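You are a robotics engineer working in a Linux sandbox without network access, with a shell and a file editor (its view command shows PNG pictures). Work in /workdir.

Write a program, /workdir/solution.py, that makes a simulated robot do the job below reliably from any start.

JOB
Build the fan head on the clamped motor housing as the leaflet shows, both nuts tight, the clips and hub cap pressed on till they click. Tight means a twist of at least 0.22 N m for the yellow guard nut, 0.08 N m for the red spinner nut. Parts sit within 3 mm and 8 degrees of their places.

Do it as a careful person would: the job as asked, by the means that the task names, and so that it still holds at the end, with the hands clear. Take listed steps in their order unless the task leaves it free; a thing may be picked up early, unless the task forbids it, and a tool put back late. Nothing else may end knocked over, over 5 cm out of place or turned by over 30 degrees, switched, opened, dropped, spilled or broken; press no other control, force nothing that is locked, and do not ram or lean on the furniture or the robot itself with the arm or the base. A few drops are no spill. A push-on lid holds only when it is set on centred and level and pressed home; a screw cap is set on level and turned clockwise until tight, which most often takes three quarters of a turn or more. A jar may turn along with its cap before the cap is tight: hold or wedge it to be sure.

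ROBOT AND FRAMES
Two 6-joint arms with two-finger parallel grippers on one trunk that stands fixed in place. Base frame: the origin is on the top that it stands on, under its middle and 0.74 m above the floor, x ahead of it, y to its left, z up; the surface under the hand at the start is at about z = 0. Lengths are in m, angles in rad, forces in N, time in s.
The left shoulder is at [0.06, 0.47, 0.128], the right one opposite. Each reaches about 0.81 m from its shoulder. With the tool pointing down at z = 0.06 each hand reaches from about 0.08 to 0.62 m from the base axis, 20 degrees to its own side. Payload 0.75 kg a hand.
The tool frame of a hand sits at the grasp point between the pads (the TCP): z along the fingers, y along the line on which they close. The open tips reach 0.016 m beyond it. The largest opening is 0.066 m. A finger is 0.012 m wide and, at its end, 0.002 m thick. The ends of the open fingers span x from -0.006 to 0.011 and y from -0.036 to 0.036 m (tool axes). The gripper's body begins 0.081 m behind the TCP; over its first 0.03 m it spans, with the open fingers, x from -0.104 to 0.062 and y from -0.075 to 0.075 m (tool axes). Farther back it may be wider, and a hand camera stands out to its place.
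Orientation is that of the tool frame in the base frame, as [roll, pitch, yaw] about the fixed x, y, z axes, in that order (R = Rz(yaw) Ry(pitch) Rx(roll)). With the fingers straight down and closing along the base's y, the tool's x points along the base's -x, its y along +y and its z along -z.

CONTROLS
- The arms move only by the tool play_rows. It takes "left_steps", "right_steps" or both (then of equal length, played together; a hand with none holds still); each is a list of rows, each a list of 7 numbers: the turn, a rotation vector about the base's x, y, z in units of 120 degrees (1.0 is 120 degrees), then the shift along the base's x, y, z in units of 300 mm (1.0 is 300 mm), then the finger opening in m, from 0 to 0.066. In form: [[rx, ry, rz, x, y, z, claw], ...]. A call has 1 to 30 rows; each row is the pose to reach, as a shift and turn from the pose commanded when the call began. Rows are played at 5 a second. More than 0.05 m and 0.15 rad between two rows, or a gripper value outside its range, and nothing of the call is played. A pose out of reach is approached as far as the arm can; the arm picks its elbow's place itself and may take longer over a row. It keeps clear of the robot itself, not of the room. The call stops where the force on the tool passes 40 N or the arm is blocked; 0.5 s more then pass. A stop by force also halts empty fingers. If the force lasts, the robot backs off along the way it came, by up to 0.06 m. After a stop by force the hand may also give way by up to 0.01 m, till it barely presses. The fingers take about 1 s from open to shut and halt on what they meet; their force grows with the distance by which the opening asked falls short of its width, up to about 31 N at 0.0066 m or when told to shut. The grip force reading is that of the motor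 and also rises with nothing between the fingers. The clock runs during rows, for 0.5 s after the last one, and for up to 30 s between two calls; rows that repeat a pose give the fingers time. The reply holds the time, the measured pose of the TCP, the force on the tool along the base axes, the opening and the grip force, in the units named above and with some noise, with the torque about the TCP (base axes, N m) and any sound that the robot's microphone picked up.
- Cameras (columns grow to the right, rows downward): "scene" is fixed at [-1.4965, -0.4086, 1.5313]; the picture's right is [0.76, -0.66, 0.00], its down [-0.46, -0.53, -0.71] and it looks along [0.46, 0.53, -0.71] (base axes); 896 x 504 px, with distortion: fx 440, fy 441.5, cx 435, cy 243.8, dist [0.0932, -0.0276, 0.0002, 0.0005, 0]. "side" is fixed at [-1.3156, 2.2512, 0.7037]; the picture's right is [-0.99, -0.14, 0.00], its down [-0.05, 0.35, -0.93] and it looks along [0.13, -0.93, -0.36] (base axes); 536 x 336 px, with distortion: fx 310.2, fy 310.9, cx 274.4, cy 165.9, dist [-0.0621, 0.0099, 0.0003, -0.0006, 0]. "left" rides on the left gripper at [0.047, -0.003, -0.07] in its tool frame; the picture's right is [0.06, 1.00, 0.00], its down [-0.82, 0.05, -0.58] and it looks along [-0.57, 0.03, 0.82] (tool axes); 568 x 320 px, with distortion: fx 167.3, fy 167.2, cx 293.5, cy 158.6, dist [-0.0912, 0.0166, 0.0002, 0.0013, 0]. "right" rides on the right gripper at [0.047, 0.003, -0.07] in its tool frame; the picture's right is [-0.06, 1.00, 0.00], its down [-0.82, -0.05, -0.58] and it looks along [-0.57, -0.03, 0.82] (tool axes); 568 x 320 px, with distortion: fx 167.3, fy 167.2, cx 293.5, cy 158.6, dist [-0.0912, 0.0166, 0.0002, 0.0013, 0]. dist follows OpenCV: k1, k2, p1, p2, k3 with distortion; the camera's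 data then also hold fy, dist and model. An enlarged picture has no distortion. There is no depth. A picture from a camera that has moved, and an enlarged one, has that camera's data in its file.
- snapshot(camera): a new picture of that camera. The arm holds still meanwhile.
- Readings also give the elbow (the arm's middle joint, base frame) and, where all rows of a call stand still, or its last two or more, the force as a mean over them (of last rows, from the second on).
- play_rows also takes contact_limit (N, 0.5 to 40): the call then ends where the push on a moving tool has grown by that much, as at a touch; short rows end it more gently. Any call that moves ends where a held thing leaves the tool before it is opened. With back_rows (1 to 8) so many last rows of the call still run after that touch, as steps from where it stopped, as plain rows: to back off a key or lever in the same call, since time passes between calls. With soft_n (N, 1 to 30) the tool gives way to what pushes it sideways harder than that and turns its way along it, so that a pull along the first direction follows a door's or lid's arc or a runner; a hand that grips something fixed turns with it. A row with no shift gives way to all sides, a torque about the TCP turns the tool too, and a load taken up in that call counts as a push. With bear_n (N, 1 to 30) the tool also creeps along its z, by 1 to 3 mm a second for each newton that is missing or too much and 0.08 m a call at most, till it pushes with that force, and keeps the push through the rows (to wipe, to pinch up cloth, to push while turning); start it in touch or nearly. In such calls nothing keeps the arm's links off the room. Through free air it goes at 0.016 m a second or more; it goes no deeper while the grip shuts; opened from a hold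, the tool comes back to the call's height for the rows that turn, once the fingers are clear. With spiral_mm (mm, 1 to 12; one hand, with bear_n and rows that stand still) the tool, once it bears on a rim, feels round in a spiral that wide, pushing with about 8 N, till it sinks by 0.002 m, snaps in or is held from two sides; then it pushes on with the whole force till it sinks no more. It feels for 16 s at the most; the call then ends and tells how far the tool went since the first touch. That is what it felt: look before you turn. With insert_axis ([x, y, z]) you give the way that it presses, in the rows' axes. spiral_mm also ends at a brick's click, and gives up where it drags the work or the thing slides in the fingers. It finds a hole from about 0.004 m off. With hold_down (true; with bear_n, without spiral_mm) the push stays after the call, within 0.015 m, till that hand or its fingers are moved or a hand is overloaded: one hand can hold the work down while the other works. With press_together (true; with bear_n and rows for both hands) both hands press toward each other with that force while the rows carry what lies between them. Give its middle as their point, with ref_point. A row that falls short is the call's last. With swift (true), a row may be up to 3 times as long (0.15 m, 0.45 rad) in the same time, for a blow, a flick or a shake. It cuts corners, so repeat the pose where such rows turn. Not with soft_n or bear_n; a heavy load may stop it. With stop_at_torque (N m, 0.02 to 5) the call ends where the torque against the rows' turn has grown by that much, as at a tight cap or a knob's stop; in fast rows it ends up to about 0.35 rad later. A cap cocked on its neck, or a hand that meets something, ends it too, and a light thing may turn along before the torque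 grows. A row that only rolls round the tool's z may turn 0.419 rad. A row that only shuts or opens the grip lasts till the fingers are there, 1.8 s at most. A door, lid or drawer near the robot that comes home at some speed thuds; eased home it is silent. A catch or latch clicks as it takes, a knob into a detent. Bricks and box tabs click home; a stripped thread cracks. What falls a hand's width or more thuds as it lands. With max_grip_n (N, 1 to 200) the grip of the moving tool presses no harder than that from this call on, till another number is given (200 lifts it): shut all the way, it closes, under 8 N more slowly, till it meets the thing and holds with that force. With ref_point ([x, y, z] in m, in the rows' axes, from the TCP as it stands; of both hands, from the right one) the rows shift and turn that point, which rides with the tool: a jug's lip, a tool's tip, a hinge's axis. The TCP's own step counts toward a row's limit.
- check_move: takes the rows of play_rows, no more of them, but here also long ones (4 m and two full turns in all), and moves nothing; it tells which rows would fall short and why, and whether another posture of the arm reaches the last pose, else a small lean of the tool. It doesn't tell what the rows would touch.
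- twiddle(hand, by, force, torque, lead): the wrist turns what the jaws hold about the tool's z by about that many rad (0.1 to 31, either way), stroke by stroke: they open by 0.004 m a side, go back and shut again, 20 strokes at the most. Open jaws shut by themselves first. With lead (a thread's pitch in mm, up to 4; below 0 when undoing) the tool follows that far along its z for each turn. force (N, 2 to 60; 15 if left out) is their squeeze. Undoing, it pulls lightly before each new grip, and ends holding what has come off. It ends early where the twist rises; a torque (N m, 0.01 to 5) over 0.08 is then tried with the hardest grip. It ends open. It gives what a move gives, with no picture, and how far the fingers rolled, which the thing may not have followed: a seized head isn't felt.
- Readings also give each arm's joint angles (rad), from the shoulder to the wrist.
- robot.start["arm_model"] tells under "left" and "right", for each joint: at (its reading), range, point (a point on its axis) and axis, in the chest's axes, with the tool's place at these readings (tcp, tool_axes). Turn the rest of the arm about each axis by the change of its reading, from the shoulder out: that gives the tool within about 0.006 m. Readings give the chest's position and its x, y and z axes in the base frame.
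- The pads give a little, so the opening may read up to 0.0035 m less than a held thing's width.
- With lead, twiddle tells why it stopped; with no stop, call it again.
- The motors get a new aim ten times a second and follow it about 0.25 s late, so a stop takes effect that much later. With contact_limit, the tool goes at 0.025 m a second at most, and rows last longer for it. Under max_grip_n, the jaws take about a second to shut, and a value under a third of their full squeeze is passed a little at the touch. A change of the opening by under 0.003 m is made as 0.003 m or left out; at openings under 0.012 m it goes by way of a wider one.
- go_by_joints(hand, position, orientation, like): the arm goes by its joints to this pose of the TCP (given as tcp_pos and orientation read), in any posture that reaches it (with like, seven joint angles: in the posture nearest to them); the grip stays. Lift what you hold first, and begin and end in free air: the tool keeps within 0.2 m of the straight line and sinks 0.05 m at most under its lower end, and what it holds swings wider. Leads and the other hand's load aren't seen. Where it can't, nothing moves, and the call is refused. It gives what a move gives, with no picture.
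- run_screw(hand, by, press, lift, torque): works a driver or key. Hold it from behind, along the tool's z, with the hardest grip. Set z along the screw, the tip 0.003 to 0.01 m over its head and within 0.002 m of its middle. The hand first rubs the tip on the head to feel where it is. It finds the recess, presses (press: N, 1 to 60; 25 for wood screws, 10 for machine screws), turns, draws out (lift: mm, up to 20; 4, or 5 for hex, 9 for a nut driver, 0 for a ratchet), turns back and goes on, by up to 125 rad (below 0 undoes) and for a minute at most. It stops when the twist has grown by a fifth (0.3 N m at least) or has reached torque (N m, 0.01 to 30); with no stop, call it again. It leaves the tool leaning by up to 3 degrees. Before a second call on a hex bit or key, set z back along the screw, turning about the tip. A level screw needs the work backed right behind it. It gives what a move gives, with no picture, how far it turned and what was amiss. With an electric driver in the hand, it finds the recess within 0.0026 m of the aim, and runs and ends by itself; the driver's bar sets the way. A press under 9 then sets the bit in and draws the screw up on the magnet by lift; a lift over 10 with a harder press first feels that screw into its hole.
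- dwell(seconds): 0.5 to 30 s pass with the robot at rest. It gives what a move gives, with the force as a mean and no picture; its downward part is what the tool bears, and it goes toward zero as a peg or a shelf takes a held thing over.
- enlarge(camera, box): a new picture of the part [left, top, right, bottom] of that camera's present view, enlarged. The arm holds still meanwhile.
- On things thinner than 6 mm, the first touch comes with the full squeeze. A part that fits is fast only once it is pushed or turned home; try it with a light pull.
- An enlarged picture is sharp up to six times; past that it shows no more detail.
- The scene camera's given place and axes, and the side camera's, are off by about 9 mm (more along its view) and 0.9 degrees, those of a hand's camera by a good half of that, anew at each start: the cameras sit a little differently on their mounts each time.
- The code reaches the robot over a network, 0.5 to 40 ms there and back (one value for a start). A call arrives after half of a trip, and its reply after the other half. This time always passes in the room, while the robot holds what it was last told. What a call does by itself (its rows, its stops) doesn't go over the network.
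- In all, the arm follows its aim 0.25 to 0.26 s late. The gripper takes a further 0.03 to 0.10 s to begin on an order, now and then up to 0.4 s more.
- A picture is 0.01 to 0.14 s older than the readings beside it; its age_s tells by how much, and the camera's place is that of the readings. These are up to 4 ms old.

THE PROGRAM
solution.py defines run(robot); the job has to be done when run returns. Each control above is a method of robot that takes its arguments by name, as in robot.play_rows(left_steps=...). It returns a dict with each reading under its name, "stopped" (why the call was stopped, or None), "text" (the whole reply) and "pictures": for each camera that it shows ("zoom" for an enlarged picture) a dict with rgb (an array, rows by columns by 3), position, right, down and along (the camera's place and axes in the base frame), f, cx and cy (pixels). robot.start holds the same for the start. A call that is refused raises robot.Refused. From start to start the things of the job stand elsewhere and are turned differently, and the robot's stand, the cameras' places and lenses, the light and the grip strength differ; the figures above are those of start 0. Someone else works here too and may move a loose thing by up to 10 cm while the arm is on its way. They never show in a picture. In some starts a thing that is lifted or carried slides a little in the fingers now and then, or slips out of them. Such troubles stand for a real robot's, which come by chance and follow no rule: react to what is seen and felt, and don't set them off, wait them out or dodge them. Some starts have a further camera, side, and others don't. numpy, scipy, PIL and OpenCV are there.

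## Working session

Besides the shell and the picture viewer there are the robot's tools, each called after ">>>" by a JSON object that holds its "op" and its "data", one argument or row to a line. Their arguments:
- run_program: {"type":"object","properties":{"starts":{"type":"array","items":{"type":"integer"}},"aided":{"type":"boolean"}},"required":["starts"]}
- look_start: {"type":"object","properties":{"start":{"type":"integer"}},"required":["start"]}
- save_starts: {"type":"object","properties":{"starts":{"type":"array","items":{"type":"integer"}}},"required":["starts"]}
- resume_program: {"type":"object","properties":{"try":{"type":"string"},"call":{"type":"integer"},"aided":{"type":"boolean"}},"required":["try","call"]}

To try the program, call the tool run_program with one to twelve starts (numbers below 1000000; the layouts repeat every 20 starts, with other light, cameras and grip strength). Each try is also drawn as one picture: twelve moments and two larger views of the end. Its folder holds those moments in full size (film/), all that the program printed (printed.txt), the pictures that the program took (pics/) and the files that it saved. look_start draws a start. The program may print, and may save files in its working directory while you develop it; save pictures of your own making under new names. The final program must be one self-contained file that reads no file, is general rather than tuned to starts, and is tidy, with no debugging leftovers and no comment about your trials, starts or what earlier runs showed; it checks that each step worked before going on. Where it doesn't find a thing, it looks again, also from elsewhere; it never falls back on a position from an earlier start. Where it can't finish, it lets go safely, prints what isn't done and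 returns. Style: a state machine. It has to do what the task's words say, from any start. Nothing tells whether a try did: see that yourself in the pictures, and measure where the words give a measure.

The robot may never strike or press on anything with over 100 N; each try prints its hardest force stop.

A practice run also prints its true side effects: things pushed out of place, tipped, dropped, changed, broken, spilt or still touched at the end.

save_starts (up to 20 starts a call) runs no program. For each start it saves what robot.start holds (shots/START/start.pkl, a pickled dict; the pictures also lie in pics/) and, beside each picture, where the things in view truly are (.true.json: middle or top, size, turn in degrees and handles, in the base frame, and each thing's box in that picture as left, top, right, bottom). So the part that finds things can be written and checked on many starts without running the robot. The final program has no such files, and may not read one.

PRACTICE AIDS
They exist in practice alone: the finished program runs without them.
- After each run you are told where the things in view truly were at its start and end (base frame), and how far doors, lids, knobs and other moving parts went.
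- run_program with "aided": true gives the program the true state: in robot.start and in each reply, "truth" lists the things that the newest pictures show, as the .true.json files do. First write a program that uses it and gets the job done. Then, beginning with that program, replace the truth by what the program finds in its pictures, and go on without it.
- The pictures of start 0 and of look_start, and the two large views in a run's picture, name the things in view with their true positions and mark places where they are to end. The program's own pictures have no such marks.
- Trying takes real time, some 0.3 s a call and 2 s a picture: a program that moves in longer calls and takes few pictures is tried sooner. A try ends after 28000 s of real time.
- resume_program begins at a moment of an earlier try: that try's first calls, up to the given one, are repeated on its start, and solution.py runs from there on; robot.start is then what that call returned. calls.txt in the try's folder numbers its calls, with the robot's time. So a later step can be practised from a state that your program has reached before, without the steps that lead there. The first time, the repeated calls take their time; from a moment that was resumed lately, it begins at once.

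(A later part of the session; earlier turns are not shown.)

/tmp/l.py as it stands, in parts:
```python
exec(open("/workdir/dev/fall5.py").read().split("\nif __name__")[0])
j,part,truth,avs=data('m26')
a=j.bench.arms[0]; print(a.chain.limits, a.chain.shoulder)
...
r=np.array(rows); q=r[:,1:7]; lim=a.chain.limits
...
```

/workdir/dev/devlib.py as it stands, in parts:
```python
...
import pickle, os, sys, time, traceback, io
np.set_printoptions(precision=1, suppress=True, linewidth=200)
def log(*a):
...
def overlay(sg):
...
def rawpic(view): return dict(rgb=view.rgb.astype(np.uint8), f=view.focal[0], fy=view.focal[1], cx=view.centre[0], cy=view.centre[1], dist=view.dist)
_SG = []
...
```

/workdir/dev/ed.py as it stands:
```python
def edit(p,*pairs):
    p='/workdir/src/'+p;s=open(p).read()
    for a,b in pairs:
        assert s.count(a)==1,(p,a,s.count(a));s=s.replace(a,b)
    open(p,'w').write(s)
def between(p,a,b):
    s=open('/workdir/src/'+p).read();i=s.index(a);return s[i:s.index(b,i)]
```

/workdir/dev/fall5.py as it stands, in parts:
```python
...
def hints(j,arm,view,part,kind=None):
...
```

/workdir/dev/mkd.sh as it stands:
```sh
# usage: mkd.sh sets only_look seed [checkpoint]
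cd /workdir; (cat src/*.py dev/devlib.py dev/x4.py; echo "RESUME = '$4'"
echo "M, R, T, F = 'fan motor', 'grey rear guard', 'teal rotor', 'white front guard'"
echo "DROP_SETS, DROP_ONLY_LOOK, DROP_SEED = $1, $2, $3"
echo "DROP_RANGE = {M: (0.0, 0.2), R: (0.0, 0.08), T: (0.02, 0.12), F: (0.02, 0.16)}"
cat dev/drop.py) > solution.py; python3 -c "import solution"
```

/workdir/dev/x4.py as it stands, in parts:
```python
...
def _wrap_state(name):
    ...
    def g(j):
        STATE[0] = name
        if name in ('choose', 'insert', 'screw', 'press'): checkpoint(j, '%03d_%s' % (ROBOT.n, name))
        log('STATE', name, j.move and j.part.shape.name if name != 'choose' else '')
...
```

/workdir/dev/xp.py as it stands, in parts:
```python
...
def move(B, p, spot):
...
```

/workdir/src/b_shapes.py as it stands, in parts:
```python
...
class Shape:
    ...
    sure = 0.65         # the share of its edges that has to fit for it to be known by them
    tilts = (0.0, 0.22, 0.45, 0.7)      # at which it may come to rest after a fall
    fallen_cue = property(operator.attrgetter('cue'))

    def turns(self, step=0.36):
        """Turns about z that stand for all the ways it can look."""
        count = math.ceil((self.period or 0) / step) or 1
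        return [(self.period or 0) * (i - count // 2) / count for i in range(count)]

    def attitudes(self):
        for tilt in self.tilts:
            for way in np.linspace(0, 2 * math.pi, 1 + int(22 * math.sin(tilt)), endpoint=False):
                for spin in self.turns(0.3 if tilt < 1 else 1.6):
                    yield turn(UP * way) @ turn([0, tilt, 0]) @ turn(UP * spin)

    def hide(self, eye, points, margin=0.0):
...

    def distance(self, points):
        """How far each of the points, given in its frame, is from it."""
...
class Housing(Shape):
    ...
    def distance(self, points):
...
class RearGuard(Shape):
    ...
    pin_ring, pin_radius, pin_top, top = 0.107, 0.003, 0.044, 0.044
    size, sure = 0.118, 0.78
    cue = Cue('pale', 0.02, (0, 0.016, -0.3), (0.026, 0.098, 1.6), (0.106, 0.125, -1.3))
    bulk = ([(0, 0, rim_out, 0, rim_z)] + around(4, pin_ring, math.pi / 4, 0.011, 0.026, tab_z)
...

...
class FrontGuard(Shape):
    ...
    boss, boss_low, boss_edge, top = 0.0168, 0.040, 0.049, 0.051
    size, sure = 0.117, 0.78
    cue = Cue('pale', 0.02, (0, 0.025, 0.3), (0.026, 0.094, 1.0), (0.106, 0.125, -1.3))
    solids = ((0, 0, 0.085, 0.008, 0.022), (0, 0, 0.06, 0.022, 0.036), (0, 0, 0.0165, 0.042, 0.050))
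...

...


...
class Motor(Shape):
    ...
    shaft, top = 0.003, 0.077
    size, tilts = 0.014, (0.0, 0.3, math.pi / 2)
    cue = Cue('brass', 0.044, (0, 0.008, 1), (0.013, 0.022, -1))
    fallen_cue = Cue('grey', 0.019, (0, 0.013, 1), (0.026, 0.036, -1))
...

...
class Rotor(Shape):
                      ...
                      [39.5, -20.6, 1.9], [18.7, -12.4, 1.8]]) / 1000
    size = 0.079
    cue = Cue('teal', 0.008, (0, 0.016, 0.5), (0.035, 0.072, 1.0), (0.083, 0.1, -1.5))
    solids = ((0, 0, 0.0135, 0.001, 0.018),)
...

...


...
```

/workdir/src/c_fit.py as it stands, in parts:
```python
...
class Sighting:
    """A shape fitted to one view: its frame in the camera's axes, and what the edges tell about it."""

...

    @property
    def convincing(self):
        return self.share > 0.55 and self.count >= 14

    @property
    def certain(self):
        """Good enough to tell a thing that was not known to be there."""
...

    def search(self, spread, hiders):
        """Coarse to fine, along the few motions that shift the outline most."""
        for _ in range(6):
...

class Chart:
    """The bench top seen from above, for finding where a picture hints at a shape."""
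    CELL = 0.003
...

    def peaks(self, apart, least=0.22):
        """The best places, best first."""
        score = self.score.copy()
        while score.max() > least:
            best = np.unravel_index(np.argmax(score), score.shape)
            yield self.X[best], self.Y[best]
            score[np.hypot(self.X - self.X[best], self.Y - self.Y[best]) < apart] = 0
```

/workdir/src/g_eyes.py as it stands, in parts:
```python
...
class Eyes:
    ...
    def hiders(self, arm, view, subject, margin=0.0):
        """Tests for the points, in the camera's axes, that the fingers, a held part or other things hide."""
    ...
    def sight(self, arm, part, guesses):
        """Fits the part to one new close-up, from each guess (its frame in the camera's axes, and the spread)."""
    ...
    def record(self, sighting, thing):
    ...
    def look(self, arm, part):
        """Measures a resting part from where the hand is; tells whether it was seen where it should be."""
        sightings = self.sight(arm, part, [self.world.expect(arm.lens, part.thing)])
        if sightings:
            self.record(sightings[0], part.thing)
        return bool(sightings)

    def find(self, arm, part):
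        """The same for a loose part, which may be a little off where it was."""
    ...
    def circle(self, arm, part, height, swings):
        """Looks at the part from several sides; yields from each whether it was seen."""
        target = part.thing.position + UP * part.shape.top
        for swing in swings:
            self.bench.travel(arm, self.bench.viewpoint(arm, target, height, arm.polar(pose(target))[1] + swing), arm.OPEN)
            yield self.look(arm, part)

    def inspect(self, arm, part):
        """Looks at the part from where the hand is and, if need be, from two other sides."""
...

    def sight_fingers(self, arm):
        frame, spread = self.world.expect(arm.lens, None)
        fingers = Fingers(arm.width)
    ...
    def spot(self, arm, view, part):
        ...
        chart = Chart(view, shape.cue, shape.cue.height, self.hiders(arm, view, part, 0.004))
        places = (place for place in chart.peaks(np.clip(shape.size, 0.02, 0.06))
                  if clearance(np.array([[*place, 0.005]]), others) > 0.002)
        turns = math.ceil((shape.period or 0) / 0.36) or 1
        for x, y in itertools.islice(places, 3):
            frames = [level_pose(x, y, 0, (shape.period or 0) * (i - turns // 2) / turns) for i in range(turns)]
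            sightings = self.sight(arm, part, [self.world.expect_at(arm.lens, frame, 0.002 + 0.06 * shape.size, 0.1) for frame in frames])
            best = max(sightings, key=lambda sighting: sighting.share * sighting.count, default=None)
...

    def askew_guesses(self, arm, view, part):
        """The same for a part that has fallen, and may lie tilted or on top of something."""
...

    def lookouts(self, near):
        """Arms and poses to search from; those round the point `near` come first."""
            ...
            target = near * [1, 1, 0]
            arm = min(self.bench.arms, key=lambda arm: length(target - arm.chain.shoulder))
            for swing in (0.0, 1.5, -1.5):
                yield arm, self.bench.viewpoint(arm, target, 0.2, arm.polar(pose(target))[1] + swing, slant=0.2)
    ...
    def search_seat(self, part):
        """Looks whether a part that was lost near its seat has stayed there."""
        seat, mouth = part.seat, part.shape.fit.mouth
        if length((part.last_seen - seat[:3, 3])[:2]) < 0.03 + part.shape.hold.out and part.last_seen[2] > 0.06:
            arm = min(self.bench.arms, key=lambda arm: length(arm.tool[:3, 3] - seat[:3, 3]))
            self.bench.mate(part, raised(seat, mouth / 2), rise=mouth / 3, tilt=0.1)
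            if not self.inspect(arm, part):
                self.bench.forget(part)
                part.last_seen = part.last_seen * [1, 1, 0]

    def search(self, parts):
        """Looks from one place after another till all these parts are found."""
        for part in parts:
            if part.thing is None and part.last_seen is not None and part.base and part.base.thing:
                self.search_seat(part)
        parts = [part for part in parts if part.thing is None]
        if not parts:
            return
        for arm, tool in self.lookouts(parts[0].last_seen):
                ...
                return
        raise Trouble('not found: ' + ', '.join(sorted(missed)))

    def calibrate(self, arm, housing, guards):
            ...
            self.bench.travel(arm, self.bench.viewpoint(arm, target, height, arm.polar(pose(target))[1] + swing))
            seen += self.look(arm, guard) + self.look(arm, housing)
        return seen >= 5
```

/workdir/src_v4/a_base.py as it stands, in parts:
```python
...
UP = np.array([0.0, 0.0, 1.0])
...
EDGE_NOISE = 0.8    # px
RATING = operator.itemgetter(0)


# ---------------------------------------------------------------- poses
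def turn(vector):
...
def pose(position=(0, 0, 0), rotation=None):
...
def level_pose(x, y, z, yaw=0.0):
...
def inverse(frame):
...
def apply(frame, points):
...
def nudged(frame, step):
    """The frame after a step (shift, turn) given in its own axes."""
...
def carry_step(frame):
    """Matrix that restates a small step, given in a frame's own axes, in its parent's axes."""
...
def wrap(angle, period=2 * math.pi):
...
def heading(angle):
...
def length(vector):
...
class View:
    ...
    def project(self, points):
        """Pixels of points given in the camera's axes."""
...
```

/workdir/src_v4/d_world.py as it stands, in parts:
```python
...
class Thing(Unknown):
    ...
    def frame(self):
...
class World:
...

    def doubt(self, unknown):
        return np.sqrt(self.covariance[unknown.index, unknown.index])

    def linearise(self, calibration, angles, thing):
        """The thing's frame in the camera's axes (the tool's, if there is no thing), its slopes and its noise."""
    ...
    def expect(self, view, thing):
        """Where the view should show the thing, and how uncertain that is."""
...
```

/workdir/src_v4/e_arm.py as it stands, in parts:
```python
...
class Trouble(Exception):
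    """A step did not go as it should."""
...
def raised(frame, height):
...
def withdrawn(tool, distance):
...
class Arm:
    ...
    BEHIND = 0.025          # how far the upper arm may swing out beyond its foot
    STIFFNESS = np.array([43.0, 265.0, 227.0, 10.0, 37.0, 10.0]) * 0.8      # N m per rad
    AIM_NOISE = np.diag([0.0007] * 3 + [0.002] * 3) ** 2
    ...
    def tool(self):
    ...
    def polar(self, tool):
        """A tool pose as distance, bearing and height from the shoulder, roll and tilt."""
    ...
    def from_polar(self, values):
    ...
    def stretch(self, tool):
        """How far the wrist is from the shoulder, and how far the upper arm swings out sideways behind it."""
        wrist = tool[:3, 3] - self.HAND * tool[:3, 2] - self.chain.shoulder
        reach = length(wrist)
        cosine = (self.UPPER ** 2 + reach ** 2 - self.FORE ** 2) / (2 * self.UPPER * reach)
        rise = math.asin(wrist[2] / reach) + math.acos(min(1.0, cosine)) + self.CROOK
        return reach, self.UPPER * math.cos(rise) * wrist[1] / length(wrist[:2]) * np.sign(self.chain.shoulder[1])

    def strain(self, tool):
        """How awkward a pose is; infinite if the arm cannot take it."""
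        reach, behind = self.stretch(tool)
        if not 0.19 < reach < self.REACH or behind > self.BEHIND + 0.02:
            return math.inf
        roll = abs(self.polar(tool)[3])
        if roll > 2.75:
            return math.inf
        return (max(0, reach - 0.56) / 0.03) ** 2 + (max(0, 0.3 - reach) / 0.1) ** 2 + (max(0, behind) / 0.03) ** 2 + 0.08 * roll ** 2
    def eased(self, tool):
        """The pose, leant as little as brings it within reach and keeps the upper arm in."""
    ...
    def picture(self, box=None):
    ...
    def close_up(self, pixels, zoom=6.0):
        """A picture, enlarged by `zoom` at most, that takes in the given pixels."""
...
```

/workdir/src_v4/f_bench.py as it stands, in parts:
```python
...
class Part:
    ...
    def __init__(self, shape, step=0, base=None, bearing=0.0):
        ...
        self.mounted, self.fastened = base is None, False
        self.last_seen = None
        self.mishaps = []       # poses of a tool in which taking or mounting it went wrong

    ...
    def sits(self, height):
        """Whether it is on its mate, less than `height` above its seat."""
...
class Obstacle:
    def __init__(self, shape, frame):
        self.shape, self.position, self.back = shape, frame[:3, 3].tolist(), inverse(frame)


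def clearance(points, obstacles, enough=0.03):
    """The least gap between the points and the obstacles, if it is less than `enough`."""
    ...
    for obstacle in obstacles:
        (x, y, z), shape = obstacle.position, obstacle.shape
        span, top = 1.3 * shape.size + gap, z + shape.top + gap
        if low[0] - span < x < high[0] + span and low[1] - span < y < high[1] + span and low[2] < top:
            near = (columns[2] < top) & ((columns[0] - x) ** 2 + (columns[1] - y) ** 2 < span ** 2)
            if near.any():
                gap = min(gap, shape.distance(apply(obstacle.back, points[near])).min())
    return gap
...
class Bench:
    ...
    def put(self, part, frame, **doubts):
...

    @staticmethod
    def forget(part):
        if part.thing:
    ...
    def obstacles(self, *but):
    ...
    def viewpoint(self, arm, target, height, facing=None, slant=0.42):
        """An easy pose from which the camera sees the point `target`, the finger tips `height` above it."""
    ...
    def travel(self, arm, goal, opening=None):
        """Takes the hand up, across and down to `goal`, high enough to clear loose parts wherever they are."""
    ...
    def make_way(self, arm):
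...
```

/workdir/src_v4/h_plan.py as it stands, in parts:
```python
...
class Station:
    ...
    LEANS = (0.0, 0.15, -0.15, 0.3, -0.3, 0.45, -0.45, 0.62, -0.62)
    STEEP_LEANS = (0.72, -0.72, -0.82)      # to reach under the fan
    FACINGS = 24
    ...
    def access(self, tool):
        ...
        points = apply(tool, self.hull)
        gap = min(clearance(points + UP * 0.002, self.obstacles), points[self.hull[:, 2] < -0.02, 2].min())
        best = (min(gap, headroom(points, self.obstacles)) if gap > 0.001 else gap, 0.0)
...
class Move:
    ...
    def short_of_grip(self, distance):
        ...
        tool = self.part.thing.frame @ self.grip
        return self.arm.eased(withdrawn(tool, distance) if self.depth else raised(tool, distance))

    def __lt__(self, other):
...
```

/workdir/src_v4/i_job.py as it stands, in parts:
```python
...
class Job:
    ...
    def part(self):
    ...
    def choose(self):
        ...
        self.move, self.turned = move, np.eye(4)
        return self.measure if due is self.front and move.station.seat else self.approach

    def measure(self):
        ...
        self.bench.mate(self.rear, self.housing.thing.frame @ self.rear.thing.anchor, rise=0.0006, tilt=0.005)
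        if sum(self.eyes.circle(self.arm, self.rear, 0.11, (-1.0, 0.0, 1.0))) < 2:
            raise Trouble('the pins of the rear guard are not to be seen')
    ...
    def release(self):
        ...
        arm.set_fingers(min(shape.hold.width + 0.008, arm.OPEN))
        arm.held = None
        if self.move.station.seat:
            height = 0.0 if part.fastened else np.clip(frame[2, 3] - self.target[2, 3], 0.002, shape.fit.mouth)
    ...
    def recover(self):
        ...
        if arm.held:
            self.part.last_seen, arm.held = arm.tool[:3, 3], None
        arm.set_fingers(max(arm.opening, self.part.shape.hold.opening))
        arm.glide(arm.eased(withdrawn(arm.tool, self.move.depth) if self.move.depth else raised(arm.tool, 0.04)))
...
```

```bash
cd /workdir; cat > /tmp/e.py <<'E'
import sys; sys.path.insert(0,'/workdir/dev')
from ed import *
edit('b_shapes.py',
("""    tilts = (0.0, 0.22, 0.45, 0.7)      # at which it may come to rest after a fall
    fallen_cue = property(operator.attrgetter('cue'))

    def turns(self, step=0.36):
        \"\"\"Turns about z that stand for all the ways it can look.\"\"\"
        count = math.ceil((self.period or 0) / step) or 1
        return [(self.period or 0) * (i - count // 2) / count for i in range(count)]

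    def attitudes(self):
        for tilt in self.tilts:
            for way in np.linspace(0, 2 * math.pi, 1 + int(22 * math.sin(tilt)), endpoint=False):
                for spin in self.turns(0.3 if tilt < 1 else 1.6):
                    yield turn(UP * way) @ turn([0, tilt, 0]) @ turn(UP * spin)
""","""    tilts = None        # the least and the most at which it lies after a fall, if it is heavy enough to slip
    fallen_cue = property(operator.attrgetter('cue'))

    def turns(self):
        \"\"\"Turns about z that stand for all the ways it can look while it is upright.\"\"\"
        count = math.ceil((self.period or 0) / 0.36) or 1
        return [(self.period or 0) * (i - count // 2) / count for i in range(count)]

    def attitudes(self, count):
        \"\"\"Evenly spread ways in which it may lie after a fall.\"\"\"
        tilts = np.sqrt(np.linspace(*np.square(self.tilts), count))
        return [turn(heading(2.4 * i) * tilt) @ turn(UP * 1.85 * i) for i, tilt in enumerate(tilts)]
"""),
("    size, sure = 0.118, 0.78\n","    size, sure, tilts = 0.118, 0.78, (0.0, 0.6)\n"),
("    size, sure = 0.117, 0.78\n","    size, sure, tilts = 0.117, 0.78, (0.0, 0.75)\n"),
("    size, tilts = 0.014, (0.0, 0.3, math.pi / 2)\n","    size, tilts = 0.014, (1.4, 1.6)\n"),
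("    size = 0.079\n","    size, tilts = 0.079, (0.0, 0.6)\n"),
)
edit('e_arm.py',
("""        \"\"\"How far the wrist is from the shoulder, and how far the upper arm swings out sideways behind it.\"\"\"
""","""        \"\"\"How far the wrist is from the shoulder, the upper arm swings out sideways behind it, and the wrist is bent.\"\"\"
"""),
("""        rise = math.asin(wrist[2] / reach) + math.acos(min(1.0, cosine)) + self.CROOK
        return reach, self.UPPER * math.cos(rise) * wrist[1] / length(wrist[:2]) * np.sign(self.chain.shoulder[1])
""","""        rise = math.asin(wrist[2] / reach) + math.acos(min(1.0, cosine))
        outward = wrist * [1, 1, 0] / length(wrist[:2])
        forearm = wrist - self.UPPER * (outward * math.cos(rise) + UP * math.sin(rise))
        behind = self.UPPER * math.cos(rise + self.CROOK) * outward[1] * np.sign(self.chain.shoulder[1])
        return reach, behind, math.acos(forearm @ tool[:3, 2] / (length(forearm) + 1e-9))
"""),
("""        reach, behind = self.stretch(tool)
        if not 0.19 < reach < self.REACH or behind > self.BEHIND + 0.02:
            return math.inf
        roll = abs(self.polar(tool)[3])
        if roll > 2.75:
""","""        reach, behind, bend = self.stretch(tool)
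        if not 0.19 < reach < self.REACH or behind > self.BEHIND + 0.02 or bend > self.BEND:
            return math.inf
        roll, sideways = np.abs(self.polar(tool)[3:5])
        if roll > min(2.75, 3.0 - sideways):
"""),
("            reach, behind = self.stretch(tool)\n","            reach, behind, _ = self.stretch(tool)\n"),
("    STIFFNESS =","    BEND = 2.1              # of the wrist\n    STIFFNESS ="),
)
E
python3 /tmp/e.py; sed -i 's/np.set_printoptions(precision=1/np.set_printoptions(precision=1/' dev/devlib.py; cat >> /tmp/l.py <<'E'
np.set_printoptions(precision=2)
d=[(a.stretch(a.from_polar(x[7:]))[2]-x[5]) for x in r[good]]; print(np.percentile(d,[0,5,50,95,100]))
print(r[good&((q<lim[:,0]+.04)|(q>lim[:,1]-.04)).any(1)][:,1:])
E
python3 /tmp/l.py
```

```text
[[-3.1  3.1]
 [-1.8  1.2]
 [ 0.   3.1]
 [-3.1  3.1]
 [-1.8  2.2]
 [-3.1  3.1]] [0.1 0.5 0.1]
1049 fail 0
0 355 below [0 0 0 0 0 0] above [0 0 0 0 0 0]
0.3 382 below [0 0 0 0 0 2] above [0 0 0 0 0 0]
0.65 312 below [0 0 0 0 0 7] above [ 0  0  0  0  0 10]
[0.05 0.06 0.06 0.07 0.07]
[[ 0.49  0.04  2.58  1.59  0.36 -3.71  0.32 -0.74  0.01 -2.03 -0.3  -0.57]
 [-0.78 -0.14  2.65  1.34  0.88 -3.7   0.28  0.2   0.07 -2.13 -0.63 -0.68]
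 [ 0.19  0.41  2.08 -1.89  0.52  3.06  0.5   0.03  0.03  1.1   0.44 -0.88]
 [-0.21 -0.16  2.65  1.65  0.43 -4.03  0.32 -0.08  0.05 -2.3  -0.32 -0.73]
 [-0.01  0.24  2.12  1.85  0.39 -4.17  0.49 -0.15  0.08 -2.39 -0.34 -0.9 ]
 [-0.19 -0.1   2.59  1.16  0.6  -3.16  0.29 -0.2   0.04 -1.85 -0.44 -0.49]
 [ 1.03 -0.08  2.53  2.42  0.33 -5.    0.39 -1.15  0.09 -2.6  -0.18 -0.97]
 [ 1.11  0.01  2.22 -0.83  0.16  3.14  0.44 -1.02  0.1   2.25  0.13 -0.76]
 [ 0.68  0.13  2.15 -0.96  1.05  3.06  0.36 -0.24  0.09  2.01  0.77 -0.37]
 [ 0.25 -0.3   2.3  -0.66  0.74  3.14  0.34  0.04  0.15  2.44  0.36 -0.54]
 [ 1.61 -0.04  2.1  -0.75  0.62  3.04  0.42 -1.39  0.13  2.28  0.36 -0.6 ]
 [ 1.21  0.    2.66 -1.49  0.59  3.18  0.29 -0.77  0.02  1.38  0.45 -0.61]
 [-0.49  0.24  2.49  1.09  1.05 -3.4   0.26 -0.16  0.01 -1.92 -0.88 -0.34]
 [ 1.69  0.2   2.13 -1.06  1.04  3.08  0.38 -1.24  0.08  1.94  0.81 -0.42]
 [ 0.04  0.13  1.9   0.51  0.66 -3.07  0.45 -0.17  0.11 -2.66 -0.25 -0.46]
 [ 0.12 -0.25  2.55  2.57  0.1  -3.28  0.37 -0.16  0.12 -0.75 -0.06 -0.97]
 [ 0.59  0.2   2.16 -1.42  0.72  3.76  0.44 -0.26  0.08  2.29  0.62 -0.74]
 [ 0.59  0.13  1.94 -1.04  0.76  3.36  0.47 -0.3   0.15  2.38  0.58 -0.67]
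 [ 0.33 -0.02  2.52 -2.33  0.18  4.3   0.38 -0.23  0.05  1.88  0.12 -0.81]]
```

```bash
cd /workdir; cat > /tmp/e.py <<'E'
import sys; sys.path.insert(0,'/workdir/dev')
from ed import *
edit('e_arm.py',
("""How far the wrist is from the shoulder, the upper arm swings out sideways behind it, and the wrist is bent.""","""How far the wrist is from the shoulder, how far the upper arm swings out behind it, and the forearm in the tool's axes."""),
("""        return reach, behind, math.acos(forearm @ tool[:3, 2] / (length(forearm) + 1e-9))
""","""        return reach, behind, forearm @ tool[:3, :3] / length(forearm)
"""),
("""        reach, behind, bend = self.stretch(tool)
        if not 0.19 < reach < self.REACH or behind > self.BEHIND + 0.02 or bend > self.BEND:
            return math.inf
        roll, sideways = np.abs(self.polar(tool)[3:5])
        if roll > min(2.75, 3.0 - sideways):
""","""        reach, behind, forearm = self.stretch(tool)
        if not 0.19 < reach < self.REACH or behind > self.BEHIND + 0.02 or not self.BEND[0] < math.acos(forearm[2]) < self.BEND[1]:
            return math.inf
        roll = abs(self.polar(tool)[3])
        if roll > 2.75 or abs(math.atan2(forearm[1], -forearm[0])) > 2.9 or roll > 2 and forearm[0] < 0:
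"""),
("    BEND = 2.1              # of the wrist\n","    BEND = (0.35, 2.2)      # of the wrist, least and most\n"),
)
E
python3 /tmp/e.py; cat > /tmp/l2.py <<'E'
exec(open('/tmp/l.py').read().split('np.set_print')[0])
np.set_printoptions(precision=2)
for x in r[good][:6]:
    f=a.stretch(a.from_polar(x[7:]))[2]; print(math.atan2(f[1],-f[0]),x[6],x[10])
print(r[good&((q<lim[:,0]+.04)|(q>lim[:,1]-.04)).any(1)][:,1:])
E
python3 /tmp/l2.py
```

```text
[[-3.1  3.1]
 [-1.8  1.2]
 [ 0.   3.1]
 [-3.1  3.1]
 [-1.8  2.2]
 [-3.1  3.1]] [0.1 0.5 0.1]
1046 fail 0
0 355 below [0 0 0 0 0 0] above [0 0 0 0 0 0]
0.3 381 below [0 0 0 0 0 1] above [0 0 0 0 0 0]
0.65 310 below [0 0 0 0 0 6] above [0 0 0 0 0 2]
-2.3502367444880425 2.3674442590646856 2.349391088453949
1.4337140782764914 -1.4096055495960498 -1.7514596487461813
-2.567738327176272 -3.7058390089386206 -2.0288703069023546
-2.2329042139103414 2.2488172593329856 2.596510829391643
-0.9059105808937055 0.9237165654105375 1.196037037048041
0.9867295340133141 -0.9710430036038611 -0.7679059377710209
[[ 0.49  0.04  2.58  1.59  0.36 -3.71  0.32 -0.74  0.01 -2.03 -0.3  -0.57]
 [-0.78 -0.14  2.65  1.34  0.88 -3.7   0.28  0.2   0.07 -2.13 -0.63 -0.68]
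 [-0.21 -0.16  2.65  1.65  0.43 -4.03  0.32 -0.08  0.05 -2.3  -0.32 -0.73]
 [-0.01  0.24  2.12  1.85  0.39 -4.17  0.49 -0.15  0.08 -2.39 -0.34 -0.9 ]
 [-0.01  0.19  2.18  0.83  1.12 -3.39  0.31 -0.42  0.05 -2.5  -0.75 -0.11]
 [-0.49  0.24  2.49  1.09  1.05 -3.4   0.26 -0.16  0.01 -1.92 -0.88 -0.34]
 [ 0.87  0.35  1.92 -1.03  0.77  3.72  0.46 -0.58  0.05  2.66  0.61 -0.5 ]
 [ 0.59  0.2   2.16 -1.42  0.72  3.76  0.44 -0.26  0.08  2.29  0.62 -0.74]
 [ 0.53 -0.09  2.57  1.11  1.11 -4.07  0.25 -1.21  0.08 -2.67 -0.81 -0.51]]
```

```bash
cd /workdir; cat > /tmp/e.py <<'E'
import sys; sys.path.insert(0,'/workdir/dev')
from ed import *
edit('e_arm.py',
("""        roll = abs(self.polar(tool)[3])
        if roll > 2.75 or abs(math.atan2(forearm[1], -forearm[0])) > 2.9 or roll > 2 and forearm[0] < 0:
""","""        roll = self.polar(tool)[3]
        last_joint = roll + wrap(math.atan2(-forearm[1], -forearm[0]) - roll)
        if abs(roll) > 2.75 or abs(last_joint) > 2.9:
"""))
edit('f_bench.py',
("""        self.last_seen = None
""","""        self.last_seen, self.fallen = None, False
"""),
("""        self.shape, self.position, self.back = shape, frame[:3, 3].tolist(), inverse(frame)
""","""        self.shape, self.position, self.back = shape, frame[:3, 3].tolist(), inverse(frame)
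        tilt = length(frame[:2, 2])
        self.span, self.top = 1.3 * shape.size + tilt * shape.top, frame[2, 3] + shape.top + tilt * shape.size
"""),
("""        (x, y, z), shape = obstacle.position, obstacle.shape
        span, top = 1.3 * shape.size + gap, z + shape.top + gap
""","""        (x, y, _), span, top = obstacle.position, obstacle.span + gap, obstacle.top + gap
"""),
("gap = min(gap, shape.distance(","gap = min(gap, obstacle.shape.distance("),
)
edit('d_world.py',
("""    def doubt(self, unknown):
        return np.sqrt(self.covariance[unknown.index, unknown.index])

""",""))
edit('c_fit.py',
("""    def search(self, spread, hiders):
""","""    @property
    def merit(self):
        return self.share ** 2 * self.count / max(self.drawn, 1)

    def search(self, spread, hiders):
"""),
("""class Chart:
""",'''def fit_askew(view, shape, hint, hiders):
    """Fits a shape that lies at any attitude near the point `hint`: from many guesses, then from near the best fits."""
    chance, pivot = np.random.default_rng(0), pose(UP * shape.fallen_cue.height)
    doubts = np.array([0.05 * shape.size + 0.002] * 3 + [0.1, 0.1, 0.2])

    def fit(frame, share):
        """From a guess with its origin on the pivot; the pictures tell least about the distance."""
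        spread, ray = np.diag(doubts ** 2), frame[:3, 3] @ frame[:3, :3] / length(frame[:3, 3])
        spread[:3, :3] += 0.01 ** 2 * np.outer(ray, ray)
        return Sighting(view, shape, frame @ inverse(pivot), share ** 2 * carry_step(pivot) @ spread @ carry_step(pivot).T, hiders)

    back = inverse(view.camera)
    fits = [fit(back @ pose(hint + chance.normal(0, 1.5 * doubts[:3]), attitude), 1.0) for attitude in shape.attitudes(60)]
    for _ in range(5):
        fits = sorted(fits, key=MERIT)[-5:]
        fits += [fit(nudged(best.frame @ pivot, chance.normal(0, doubts * [0.5, 0.5, 1, 1, 1, 2.5])), 0.6) for best in fits * 6]
    return max(fits, key=MERIT)


class Chart:
'''),
("    def peaks(self, apart, least=0.22):","    def peaks(self, apart):"),
("while score.max() > least:","while score.max() > 0.22:"),
)
edit('a_base.py',("RATING = operator.itemgetter(0)\n","RATING = operator.itemgetter(0)\nMERIT = operator.attrgetter('merit')\n"))
old=between('g_eyes.py','    def askew_guesses','    def lookouts')
edit('g_eyes.py',(old,'''    def hints(self, arm, view, part):
        """Points at which a whole picture hints at a fallen part, on the bench or on top of something; the likeliest first."""
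        shape, others, rated = part.shape, self.bench.obstacles(part), []
        for height in (0.02, 0.055, 0.09, 0.125):
            chart = Chart(view, shape.fallen_cue, height, self.hiders(arm, view, part, 0.004))
            for score, place in chart.peaks(0.04):
                point, away = np.r_[place, height], length(place - part.last_seen[:2])
                gap = clearance(point[None], others, 1.0)
                if away < 0.3 and (gap > 0.004 if height < 0.03 else gap < shape.size):
                    rated.append((score - 6 * away ** 2, point))
        return [point for _, point in sorted(rated, key=RATING, reverse=True)[:8]]

    def hunt(self, arm, view, part):
        """Like `spot`, for a part that has fallen and may lie askew."""
        shape, fits = part.shape, []
        reach = (shape.size + 0.7 * shape.top) * np.vstack([np.eye(3), -np.eye(3)])
        for hint in self.hints(arm, view, part):
            near = arm.close_up(view.project(apply(inverse(view.camera), hint) + reach))
            fits.append(fit_askew(near, shape, hint, self.hiders(arm, near, part)))
            if fits[-1].certain:
                break
        best = max(fits, key=lambda fit: (fit.certain, fit.merit), default=None)
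        if best and best.convincing:
            self.bench.put(part, best.view.camera @ best.frame, rise=0.02, tilt=0.1)
            self.record(best, part.thing)
            if self.confirm(arm, part):
                return True
            part.thing = None
        return False

'''),
("""            sightings = self.sight(arm, part, [self.world.expect(arm.lens, part.thing)])""","") if 0 else ("""        \"\"\"Measures a resting part from where the hand is; tells whether it was seen where it should be.\"\"\"
        sightings = self.sight(arm, part, [self.world.expect(arm.lens, part.thing)])
        if sightings:
            self.record(sightings[0], part.thing)
        return bool(sightings)
""","""        \"\"\"Measures a resting part from where the hand is; tells whether it was seen where it should be.\"\"\"
        sightings = self.sight(arm, part, [self.world.expect(arm.lens, part.thing)])
        if sightings:
            self.record(sightings[0], part.thing)
            part.certain |= sightings[0].certain
        return bool(sightings)
"""),
("""    def sight_fingers(self, arm):
""","""    def confirm(self, arm, part):
        \"\"\"Makes sure from three sides that a fallen part lies as it seems to, and is no other thing.\"\"\"
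        part.certain = False
        return sum(self.circle(arm, part, 0.09, (0.9, 0.0, -0.9))) >= 2 and part.certain

    def sight_fingers(self, arm):
"""),
("""        target = part.thing.position + UP * part.shape.top
        for swing""","""        target = apply(part.thing.frame, UP * part.shape.top)
        for swing"""),
("""        places = (place for place in chart.peaks(np.clip(shape.size, 0.02, 0.06))
                  if clearance(np.array([[*place, 0.005]]), others) > 0.002)
        turns = math.ceil((shape.period or 0) / 0.36) or 1
        for x, y in itertools.islice(places, 3):
            frames = [level_pose(x, y, 0, (shape.period or 0) * (i - turns // 2) / turns) for i in range(turns)]
""","""        places = (place for _, place in chart.peaks(np.clip(shape.size, 0.02, 0.06))
                  if clearance(np.array([[*place, 0.005]]), others) > 0.002)
        for x, y in itertools.islice(places, 3):
            frames = [level_pose(x, y, 0, yaw) for yaw in shape.turns()]
"""),
("""            if not self.inspect(arm, part):
                self.bench.forget(part)
                part.last_seen = part.last_seen * [1, 1, 0]
""","""            if not (self.confirm if part.fallen else self.inspect)(arm, part):
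                part.thing, part.last_seen = None, part.last_seen * [1, 1, 0]

    def search_fallen(self, part):
        target = part.last_seen * [1, 1, 0] + UP * 0.08
        arm = min(self.bench.arms, key=lambda arm: length(arm.tool[:3, 3] - target))
        for swing in (0.0, 1.5, -1.5):
            self.bench.travel(arm, self.bench.viewpoint(arm, target, 0.21, arm.polar(pose(target))[1] + swing, slant=0.3), arm.OPEN)
            if self.hunt(arm, arm.picture(), part):
                return
"""),
("""                self.search_seat(part)
""","""                self.search_seat(part)
            if part.thing is None and part.fallen:
                self.search_fallen(part)
"""),
)
edit('c_fit.py',("            yield self.X[best], self.Y[best]\n","            yield score[best], np.array([self.X[best], self.Y[best]])\n"),
('"""The best places, best first."""','"""The best scores and their places, best first."""'))
E
python3 /tmp/e.py;  python3 /tmp/l2.py | tail -5
```

```text
1.4337140782764914 -1.4096055495960498 -1.7514596487461813
-2.2329042139103414 2.2488172593329856 2.596510829391643
-0.9059105808937055 0.9237165654105375 1.196037037048041
0.9867295340133141 -0.9710430036038611 -0.7679059377710209
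[]
```

```bash
cd /workdir; cat > /tmp/e.py <<'E'
import sys; sys.path.insert(0,'/workdir/dev')
from ed import *
edit('g_eyes.py',
("""        \"\"\"Measures a resting part from where the hand is; tells whether it was seen where it should be.\"\"\"
        sightings = self.sight(arm, part, [self.world.expect(arm.lens, part.thing)])
        if sightings:
            self.record(sightings[0], part.thing)
            part.certain |= sightings[0].certain
        return bool(sightings)
""","""        \"\"\"Measures a resting part from where the hand is; returns the sighting, or None if it is not where it should be.\"\"\"
        sightings = self.sight(arm, part, [self.world.expect(arm.lens, part.thing)])
        if not sightings:
            return None
        self.record(sightings[0], part.thing)
        return sightings[0]
"""),
("yields from each whether it was seen.","yields the sightings."),
("            yield self.look(arm, part)\n","            yield from filter(None, [self.look(arm, part)])\n"),
("""        part.certain = False
        return sum(self.circle(arm, part, 0.09, (0.9, 0.0, -0.9))) >= 2 and part.certain
""","""        sightings = list(self.circle(arm, part, 0.09, (0.9, 0.0, -0.9)))
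        return len(sightings) >= 2 and any(sighting.certain for sighting in sightings)
"""),
("seen += self.look(arm, guard) + self.look(arm, housing)","seen += bool(self.look(arm, guard)) + bool(self.look(arm, housing))"),
("< 0.03 + part.shape.hold.out and part.last_seen[2] > 0.06:","< 0.03 and part.last_seen[2] > 0.04:"),
("""        arm = min(self.bench.arms, key=lambda arm: length(arm.tool[:3, 3] - target))
        for swing in (0.0, 1.5, -1.5):
            self.bench.travel(""","""        arm = self.bench.nearest_arm(target)
        self.bench.make_way(arm)
        for swing in (0.0, 1.5, -1.5):
            self.bench.travel("""),
("            arm = min(self.bench.arms, key=lambda arm: length(target - arm.chain.shoulder))\n","            arm = self.bench.nearest_arm(target)\n"),
("""    def search_fallen(self, part):
""","""    def search_fallen(self, part):
        \"\"\"Looks from high above the place where the part fell.\"\"\"
"""),
("""        raise Trouble('not found: '""","""        for part in parts:
            if part.thing is None and part.last_seen is not None:
                part.lose(part.last_seen)
        raise Trouble('not found: '"""),
)
edit('f_bench.py',
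("""    @property
    def lodged(self):
        return self.sits(self.shape.fit.mouth)
""","""    @property
    def lodged(self):
        return self.sits(self.shape.fit.mouth)

    def lose(self, place):
        \"\"\"Notes that it has gone astray near this place, and may lie askew.\"\"\"
        self.thing, self.last_seen, self.fallen = None, place, bool(self.shape.tilts)
"""),
("""    @staticmethod
    def hull(""","""    def nearest_arm(self, point):
        return min(self.arms, key=lambda arm: length(point - arm.chain.shoulder))

    @staticmethod
    def hull("""))
edit('h_plan.py',
("STEEP_LEANS = (0.72, -0.72, -0.82)      # to reach under the fan","STEEP_LEANS = (0.72, -0.72, -0.82, 0.95, -0.95)     # to reach under the fan, or to right what lies on its side"),
("points[self.hull[:, 2] < -0.02, 2].min())","points[self.hull[:, 2] < -0.02, 2].min(), 10 * points[:, 2].min())"),
("""        return self.arm.eased(withdrawn(tool, distance) if self.depth else raised(tool, distance))
""","""        along_pads = UP - tool[:3, 1] * tool[2, 1]
        return self.arm.eased(withdrawn(tool, distance) if self.depth else pose(along_pads * distance) @ tool)
"""))
edit('i_job.py',
("due is self.front and move.station.seat else","due is self.front and move.station.seat and not due.fallen else"),
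("if sum(self.eyes.circle(self.arm, self.rear, 0.11, (-1.0, 0.0, 1.0))) < 2:","if len(list(self.eyes.circle(self.arm, self.rear, 0.11, (-1.0, 0.0, 1.0)))) < 2:"),
("""        arm.held = None
        if self.move.station.seat:""","""        arm.held, part.fallen = None, False
        if self.move.station.seat:"""),
("""            self.bench.forget(part)
            raise Trouble(f'the {part.shape.name} is not where it was left')""","""            part.lose(part.thing.position)
            raise Trouble(f'the {part.shape.name} is not where it was left')"""),
("""            self.part.last_seen, arm.held = arm.tool[:3, 3], None
""","""            self.part.lose((arm.tool @ arm.held.in_tool)[:3, 3])
            arm.held = None
"""))
E
python3 /tmp/e.py
cat >> dev/devlib.py <<'E'
_fa = fit_askew
def fit_askew(view, shape, hint, hiders):
    t = time.process_time(); s = _fa(view, shape, hint, hiders); _SG.clear(); f = view.camera @ s.frame; tag = '%03d_hunt' % ROBOT.n
    cv2.imwrite('s' + tag + '.jpg', overlay(s))
    pickle.dump(dict(pic=rawpic(view), camera=view.camera, mount=view.calibration.mount, hint=hint, frame=s.frame), open('s' + tag + '.pkl', 'wb'))
    log('hunt', shape.name, hint * 1e3, '%.2f %d/%d' % (s.share, s.count, s.drawn), 'mid', apply(f, UP * shape.top / 2) * 1e3, 'z', f[:3, 2] * 100, '%.0fs' % (time.process_time() - t))
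    return s
E
sed -i "s/        if name in ('choose', 'insert', 'screw', 'press'): checkpoint/        if name in ('choose', 'insert', 'screw', 'press'): checkpoint/" dev/x4.py
sh dev/mkd.sh "[[M,R,T,F]]" False 1; cat dev/s.sh; cat dev/sum.py | head -40
```

```text
python3 /workdir/dev/sum.py $1 | sed -E 's/[0-9]+:[a-z]{3,4}[LR][=>](x[0-9]+)? //g; s/verify blue guard clip is not home/cnh/g; s/stopped in row [0-9]+ \((left|right) hand\): the //g; s/ cpu.*//; s/_start/ /' | cut -c1-420
import sys,glob,re
runs=sorted(glob.glob('/workdir/runs/*'));n=sys.argv[1] if len(sys.argv)>1 else runs[-1][14:17]
for d in runs:
    if d[14:17]!=n: continue
    L=open(d+'/log.txt').read().splitlines();out=[]
    short=lambda s:(lambda w:w[-1][:3]+(w[0][0] if w[-1] in('nut','guard') else ''))(s.split())
    tries=0
    for l in L:
        m=re.match(r'\[(\d+) (\d+)\] (\w+) (.*)',l)
        if ' trim ' in l: tries+=1
        if not m: continue
        c,_,k,r=m.groups()
        if k=='MOVE': a=re.match(r'(.*) (left|right) ',r);out.append('%s:%s%s%s'%(c,short(a[1]),a[2][0].upper(),'' if 'seat' in r else '>'));tries=0
        if k=='HOME': out[-1]+='='+('x%d'%tries if tries>1 else '')
        if k=='TROUBLE': out.append('[%s %s]'%(c,r.replace('the ','')))
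        if k=='REPLY' and 'snap' not in r and 'torque' not in r and 'twist' not in r: out.append('{%s %s}'%(c,r[10:60]))
        if k=='Traceback': out.append('CRASH')
    print(d[14:],' '.join(out),L[-1][:22])
```

>>> {"op": "run_program", "data": {
  "starts": [22,28,42,43]
}}

```text
start 22: the program ran to its end; ended at 1159 s after 426 calls; force stops 0; side effects: none; picture: runs/050_start22/film.png
truly, at the start (base frame, m): fan motor middle [0.288, 0.03, 0.039], turned -92.0 degrees; grey rear guard middle [0.325, 0.212, 0.022], turned -80.0 degrees; teal rotor middle [0.568, 0.205, 0.01], turned -68.0 degrees; white front guard middle [0.24, -0.183, 0.026], turned -105.0 degrees; yellow guard nut middle [0.383, 0.406, 0.007], turned 177.0 degrees; red spinner nut middle [0.475, 0.024, 0.008], turned 63.0 degrees; teal hub cap middle [0.249, -0.384, 0.007], turned 146.0 degrees; blue guard clip middle [0.27, 0.071, 0.007], turned 153.0 degrees; blue guard clip middle [0.375, -0.337, 0.007], turned -163.0 degrees; blue guard clip middle [0.441, -0.107, 0.007], turned 149.0 degrees; blue guard clip middle [0.37, -0.442, 0.007], turned 129.0 degrees; leaflet middle [0.631, -0.196, 0.133], turned -88.0 degrees
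truly, at the end (base frame, m): fan motor middle [0.218, -0.056, 0.014], turned -36.0 degrees; grey rear guard middle [0.325, 0.212, 0.022], turned -80.0 degrees; teal rotor middle [0.568, 0.205, 0.01], turned -68.0 degrees; white front guard middle [0.24, -0.183, 0.026], turned -105.0 degrees; yellow guard nut middle [0.383, 0.406, 0.007], turned 177.0 degrees; red spinner nut middle [0.475, 0.024, 0.008], turned 63.0 degrees; teal hub cap middle [0.249, -0.384, 0.007], turned 146.0 degrees; blue guard clip middle [0.27, 0.071, 0.007], turned 153.0 degrees; blue guard clip middle [0.375, -0.337, 0.007], turned -163.0 degrees; blue guard clip middle [0.441, -0.107, 0.007], turned 149.0 degrees; blue guard clip middle [0.37, -0.442, 0.007], turned 129.0 degrees; leaflet middle [0.631, -0.196, 0.133], turned -88.0 degrees
carry: the right arm was stopped on its way
choose: not found: fan motor
choose: not found: fan motor
choose: not found: fan motor
Not mounted: fan motor, grey rear guard, yellow guard nut, teal rotor, red spinner nut, white front guard, blue guard clip, blue guard clip, blue guard clip, blue guard clip, teal hub cap

start 28: the program ran to its end; ended at 717 s after 200 calls; force stops 0; side effects: none; picture: runs/050_start28/film.png
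truly, at the start (base frame, m): fan motor middle [0.481, 0.32, 0.039], turned 31.0 degrees; grey rear guard middle [0.191, 0.078, 0.022], turned 159.0 degrees; teal rotor middle [0.554, 0.215, 0.01], turned 92.0 degrees; white front guard middle [0.282, -0.198, 0.026], turned -120.0 degrees; yellow guard nut middle [0.318, 0.33, 0.007], turned -160.0 degrees; red spinner nut middle [0.442, -0.374, 0.008], turned 125.0 degrees; teal hub cap middle [0.302, -0.368, 0.007], turned 86.0 degrees; blue guard clip middle [0.479, -0.415, 0.007], turned 85.0 degrees; blue guard clip middle [0.511, -0.263, 0.007], turned 44.0 degrees; leaflet middle [0.679, -0.174, 0.133], turned -92.0 degrees
truly, at the end (base frame, m): fan motor middle [0.341, 0.224, 0.014], turned 63.0 degrees; grey rear guard middle [0.191, 0.078, 0.022], turned 159.0 degrees; teal rotor middle [0.554, 0.215, 0.01], turned 92.0 degrees; white front guard middle [0.282, -0.198, 0.026], turned -120.0 degrees; yellow guard nut middle [0.318, 0.33, 0.007], turned -160.0 degrees; red spinner nut middle [0.442, -0.374, 0.008], turned 125.0 degrees; teal hub cap middle [0.302, -0.368, 0.007], turned 86.0 degrees; blue guard clip middle [0.479, -0.415, 0.007], turned 85.0 degrees; blue guard clip middle [0.488, 0.016, 0.007], turned -146.0 degrees; blue guard clip middle [0.531, -0.446, 0.007], turned -147.0 degrees; leaflet middle [0.679, -0.174, 0.133], turned -92.0 degrees
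carry: the left arm was stopped on its way
choose: the left arm has no free way
choose: no hand can take the fan motor to its seat
choose: not found: fan motor
Not mounted: fan motor, grey rear guard, yellow guard nut, teal rotor, red spinner nut, white front guard, blue guard clip, blue guard clip, blue guard clip, blue guard clip, teal hub cap

start 42: the program ran to its end; ended at 610 s after 322 calls; force stops 0; side effects: none; picture: runs/050_start42/film.png
truly, at the start (base frame, m): fan motor middle [0.288, 0.03, 0.039], turned -92.0 degrees; grey rear guard middle [0.325, 0.212, 0.022], turned -80.0 degrees; teal rotor middle [0.568, 0.205, 0.01], turned -68.0 degrees; white front guard middle [0.24, -0.183, 0.026], turned -105.0 degrees; yellow guard nut middle [0.383, 0.406, 0.007], turned 177.0 degrees; red spinner nut middle [0.475, 0.024, 0.008], turned 63.0 degrees; teal hub cap middle [0.249, -0.384, 0.007], turned 146.0 degrees; blue guard clip middle [0.27, 0.071, 0.007], turned 153.0 degrees; blue guard clip middle [0.375, -0.337, 0.007], turned -163.0 degrees; blue guard clip middle [0.441, -0.107, 0.007], turned 149.0 degrees; blue guard clip middle [0.37, -0.442, 0.007], turned 129.0 degrees; leaflet middle [0.631, -0.196, 0.133], turned -88.0 degrees
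truly, at the end (base frame, m): fan motor middle [0.419, -0.271, 0.014], turned -58.0 degrees; grey rear guard middle [0.325, 0.212, 0.022], turned -80.0 degrees; teal rotor middle [0.568, 0.205, 0.01], turned -68.0 degrees; white front guard middle [0.238, -0.186, 0.026], turned -104.0 degrees; yellow guard nut middle [0.383, 0.406, 0.007], turned 177.0 degrees; red spinner nut middle [0.475, 0.024, 0.008], turned 63.0 degrees; teal hub cap middle [0.249, -0.384, 0.007], turned 146.0 degrees; blue guard clip middle [0.27, 0.071, 0.007], turned 153.0 degrees; blue guard clip middle [0.375, -0.337, 0.007], turned -163.0 degrees; blue guard clip middle [0.441, -0.107, 0.007], turned 149.0 degrees; blue guard clip middle [0.37, -0.442, 0.007], turned 129.0 degrees; leaflet middle [0.631, -0.196, 0.133], turned -88.0 degrees
carry: the right arm was stopped on its way
insert: the fan motor does not go on
carry: the right arm was stopped on its way
choose: not found: fan motor
Not mounted: fan motor, grey rear guard, yellow guard nut, teal rotor, red spinner nut, white front guard, blue guard clip, blue guard clip, blue guard clip, blue guard clip, teal hub cap

start 43: the program ran to its end; ended at 2048 s after 899 calls; force stops 0; side effects: none; picture: runs/050_start43/film.png
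truly, at the start (base frame, m): fan motor middle [0.353, 0.388, 0.039], turned 150.0 degrees; grey rear guard middle [0.198, 0.183, 0.022], turned -85.0 degrees; teal rotor middle [0.416, 0.208, 0.01], turned -64.0 degrees; white front guard middle [0.213, -0.157, 0.026], turned 158.0 degrees; yellow guard nut middle [0.507, 0.358, 0.007], turned 177.0 degrees; red spinner nut middle [0.489, 0.03, 0.008], turned -97.0 degrees; teal hub cap middle [0.424, -0.381, 0.007], turned 108.0 degrees; blue guard clip middle [0.41, -0.084, 0.007], turned 87.0 degrees; blue guard clip middle [0.392, -0.161, 0.007], turned 151.0 degrees; blue guard clip middle [0.218, 0.048, 0.007], turned -102.0 degrees; blue guard clip middle [0.456, -0.129, 0.007], turned -9.0 degrees; leaflet middle [0.634, -0.09, 0.133], turned -90.0 degrees
truly, at the end (base frame, m): fan motor middle [0.31, 0.031, 0.087], turned 86.0 degrees; grey rear guard middle [0.31, 0.029, 0.092], turned -90.0 degrees; teal rotor middle [0.312, 0.024, 0.106], turned -35.0 degrees; white front guard middle [0.265, -0.086, 0.082], turned 81.0 degrees; yellow guard nut middle [0.31, 0.03, 0.081], turned 109.0 degrees; red spinner nut middle [0.31, 0.031, 0.124], turned -81.0 degrees; teal hub cap middle [0.424, -0.381, 0.007], turned 108.0 degrees; blue guard clip middle [0.41, -0.084, 0.007], turned 87.0 degrees; blue guard clip middle [0.392, -0.161, 0.007], turned 151.0 degrees; blue guard clip middle [0.386, -0.28, 0.007], turned 105.0 degrees; blue guard clip middle [0.456, -0.129, 0.007], turned -9.0 degrees
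carry: the left arm was stopped on its way
carry: the left arm was stopped on its way
approach: the teal rotor is not where it was
carry: the left arm was stopped on its way
carry: the right arm was stopped on its way
choose: not found: white front guard
choose: not found: white front guard
choose: not found: white front guard
Not mounted: white front guard, blue guard clip, blue guard clip, blue guard clip, blue guard clip, teal hub cap
```

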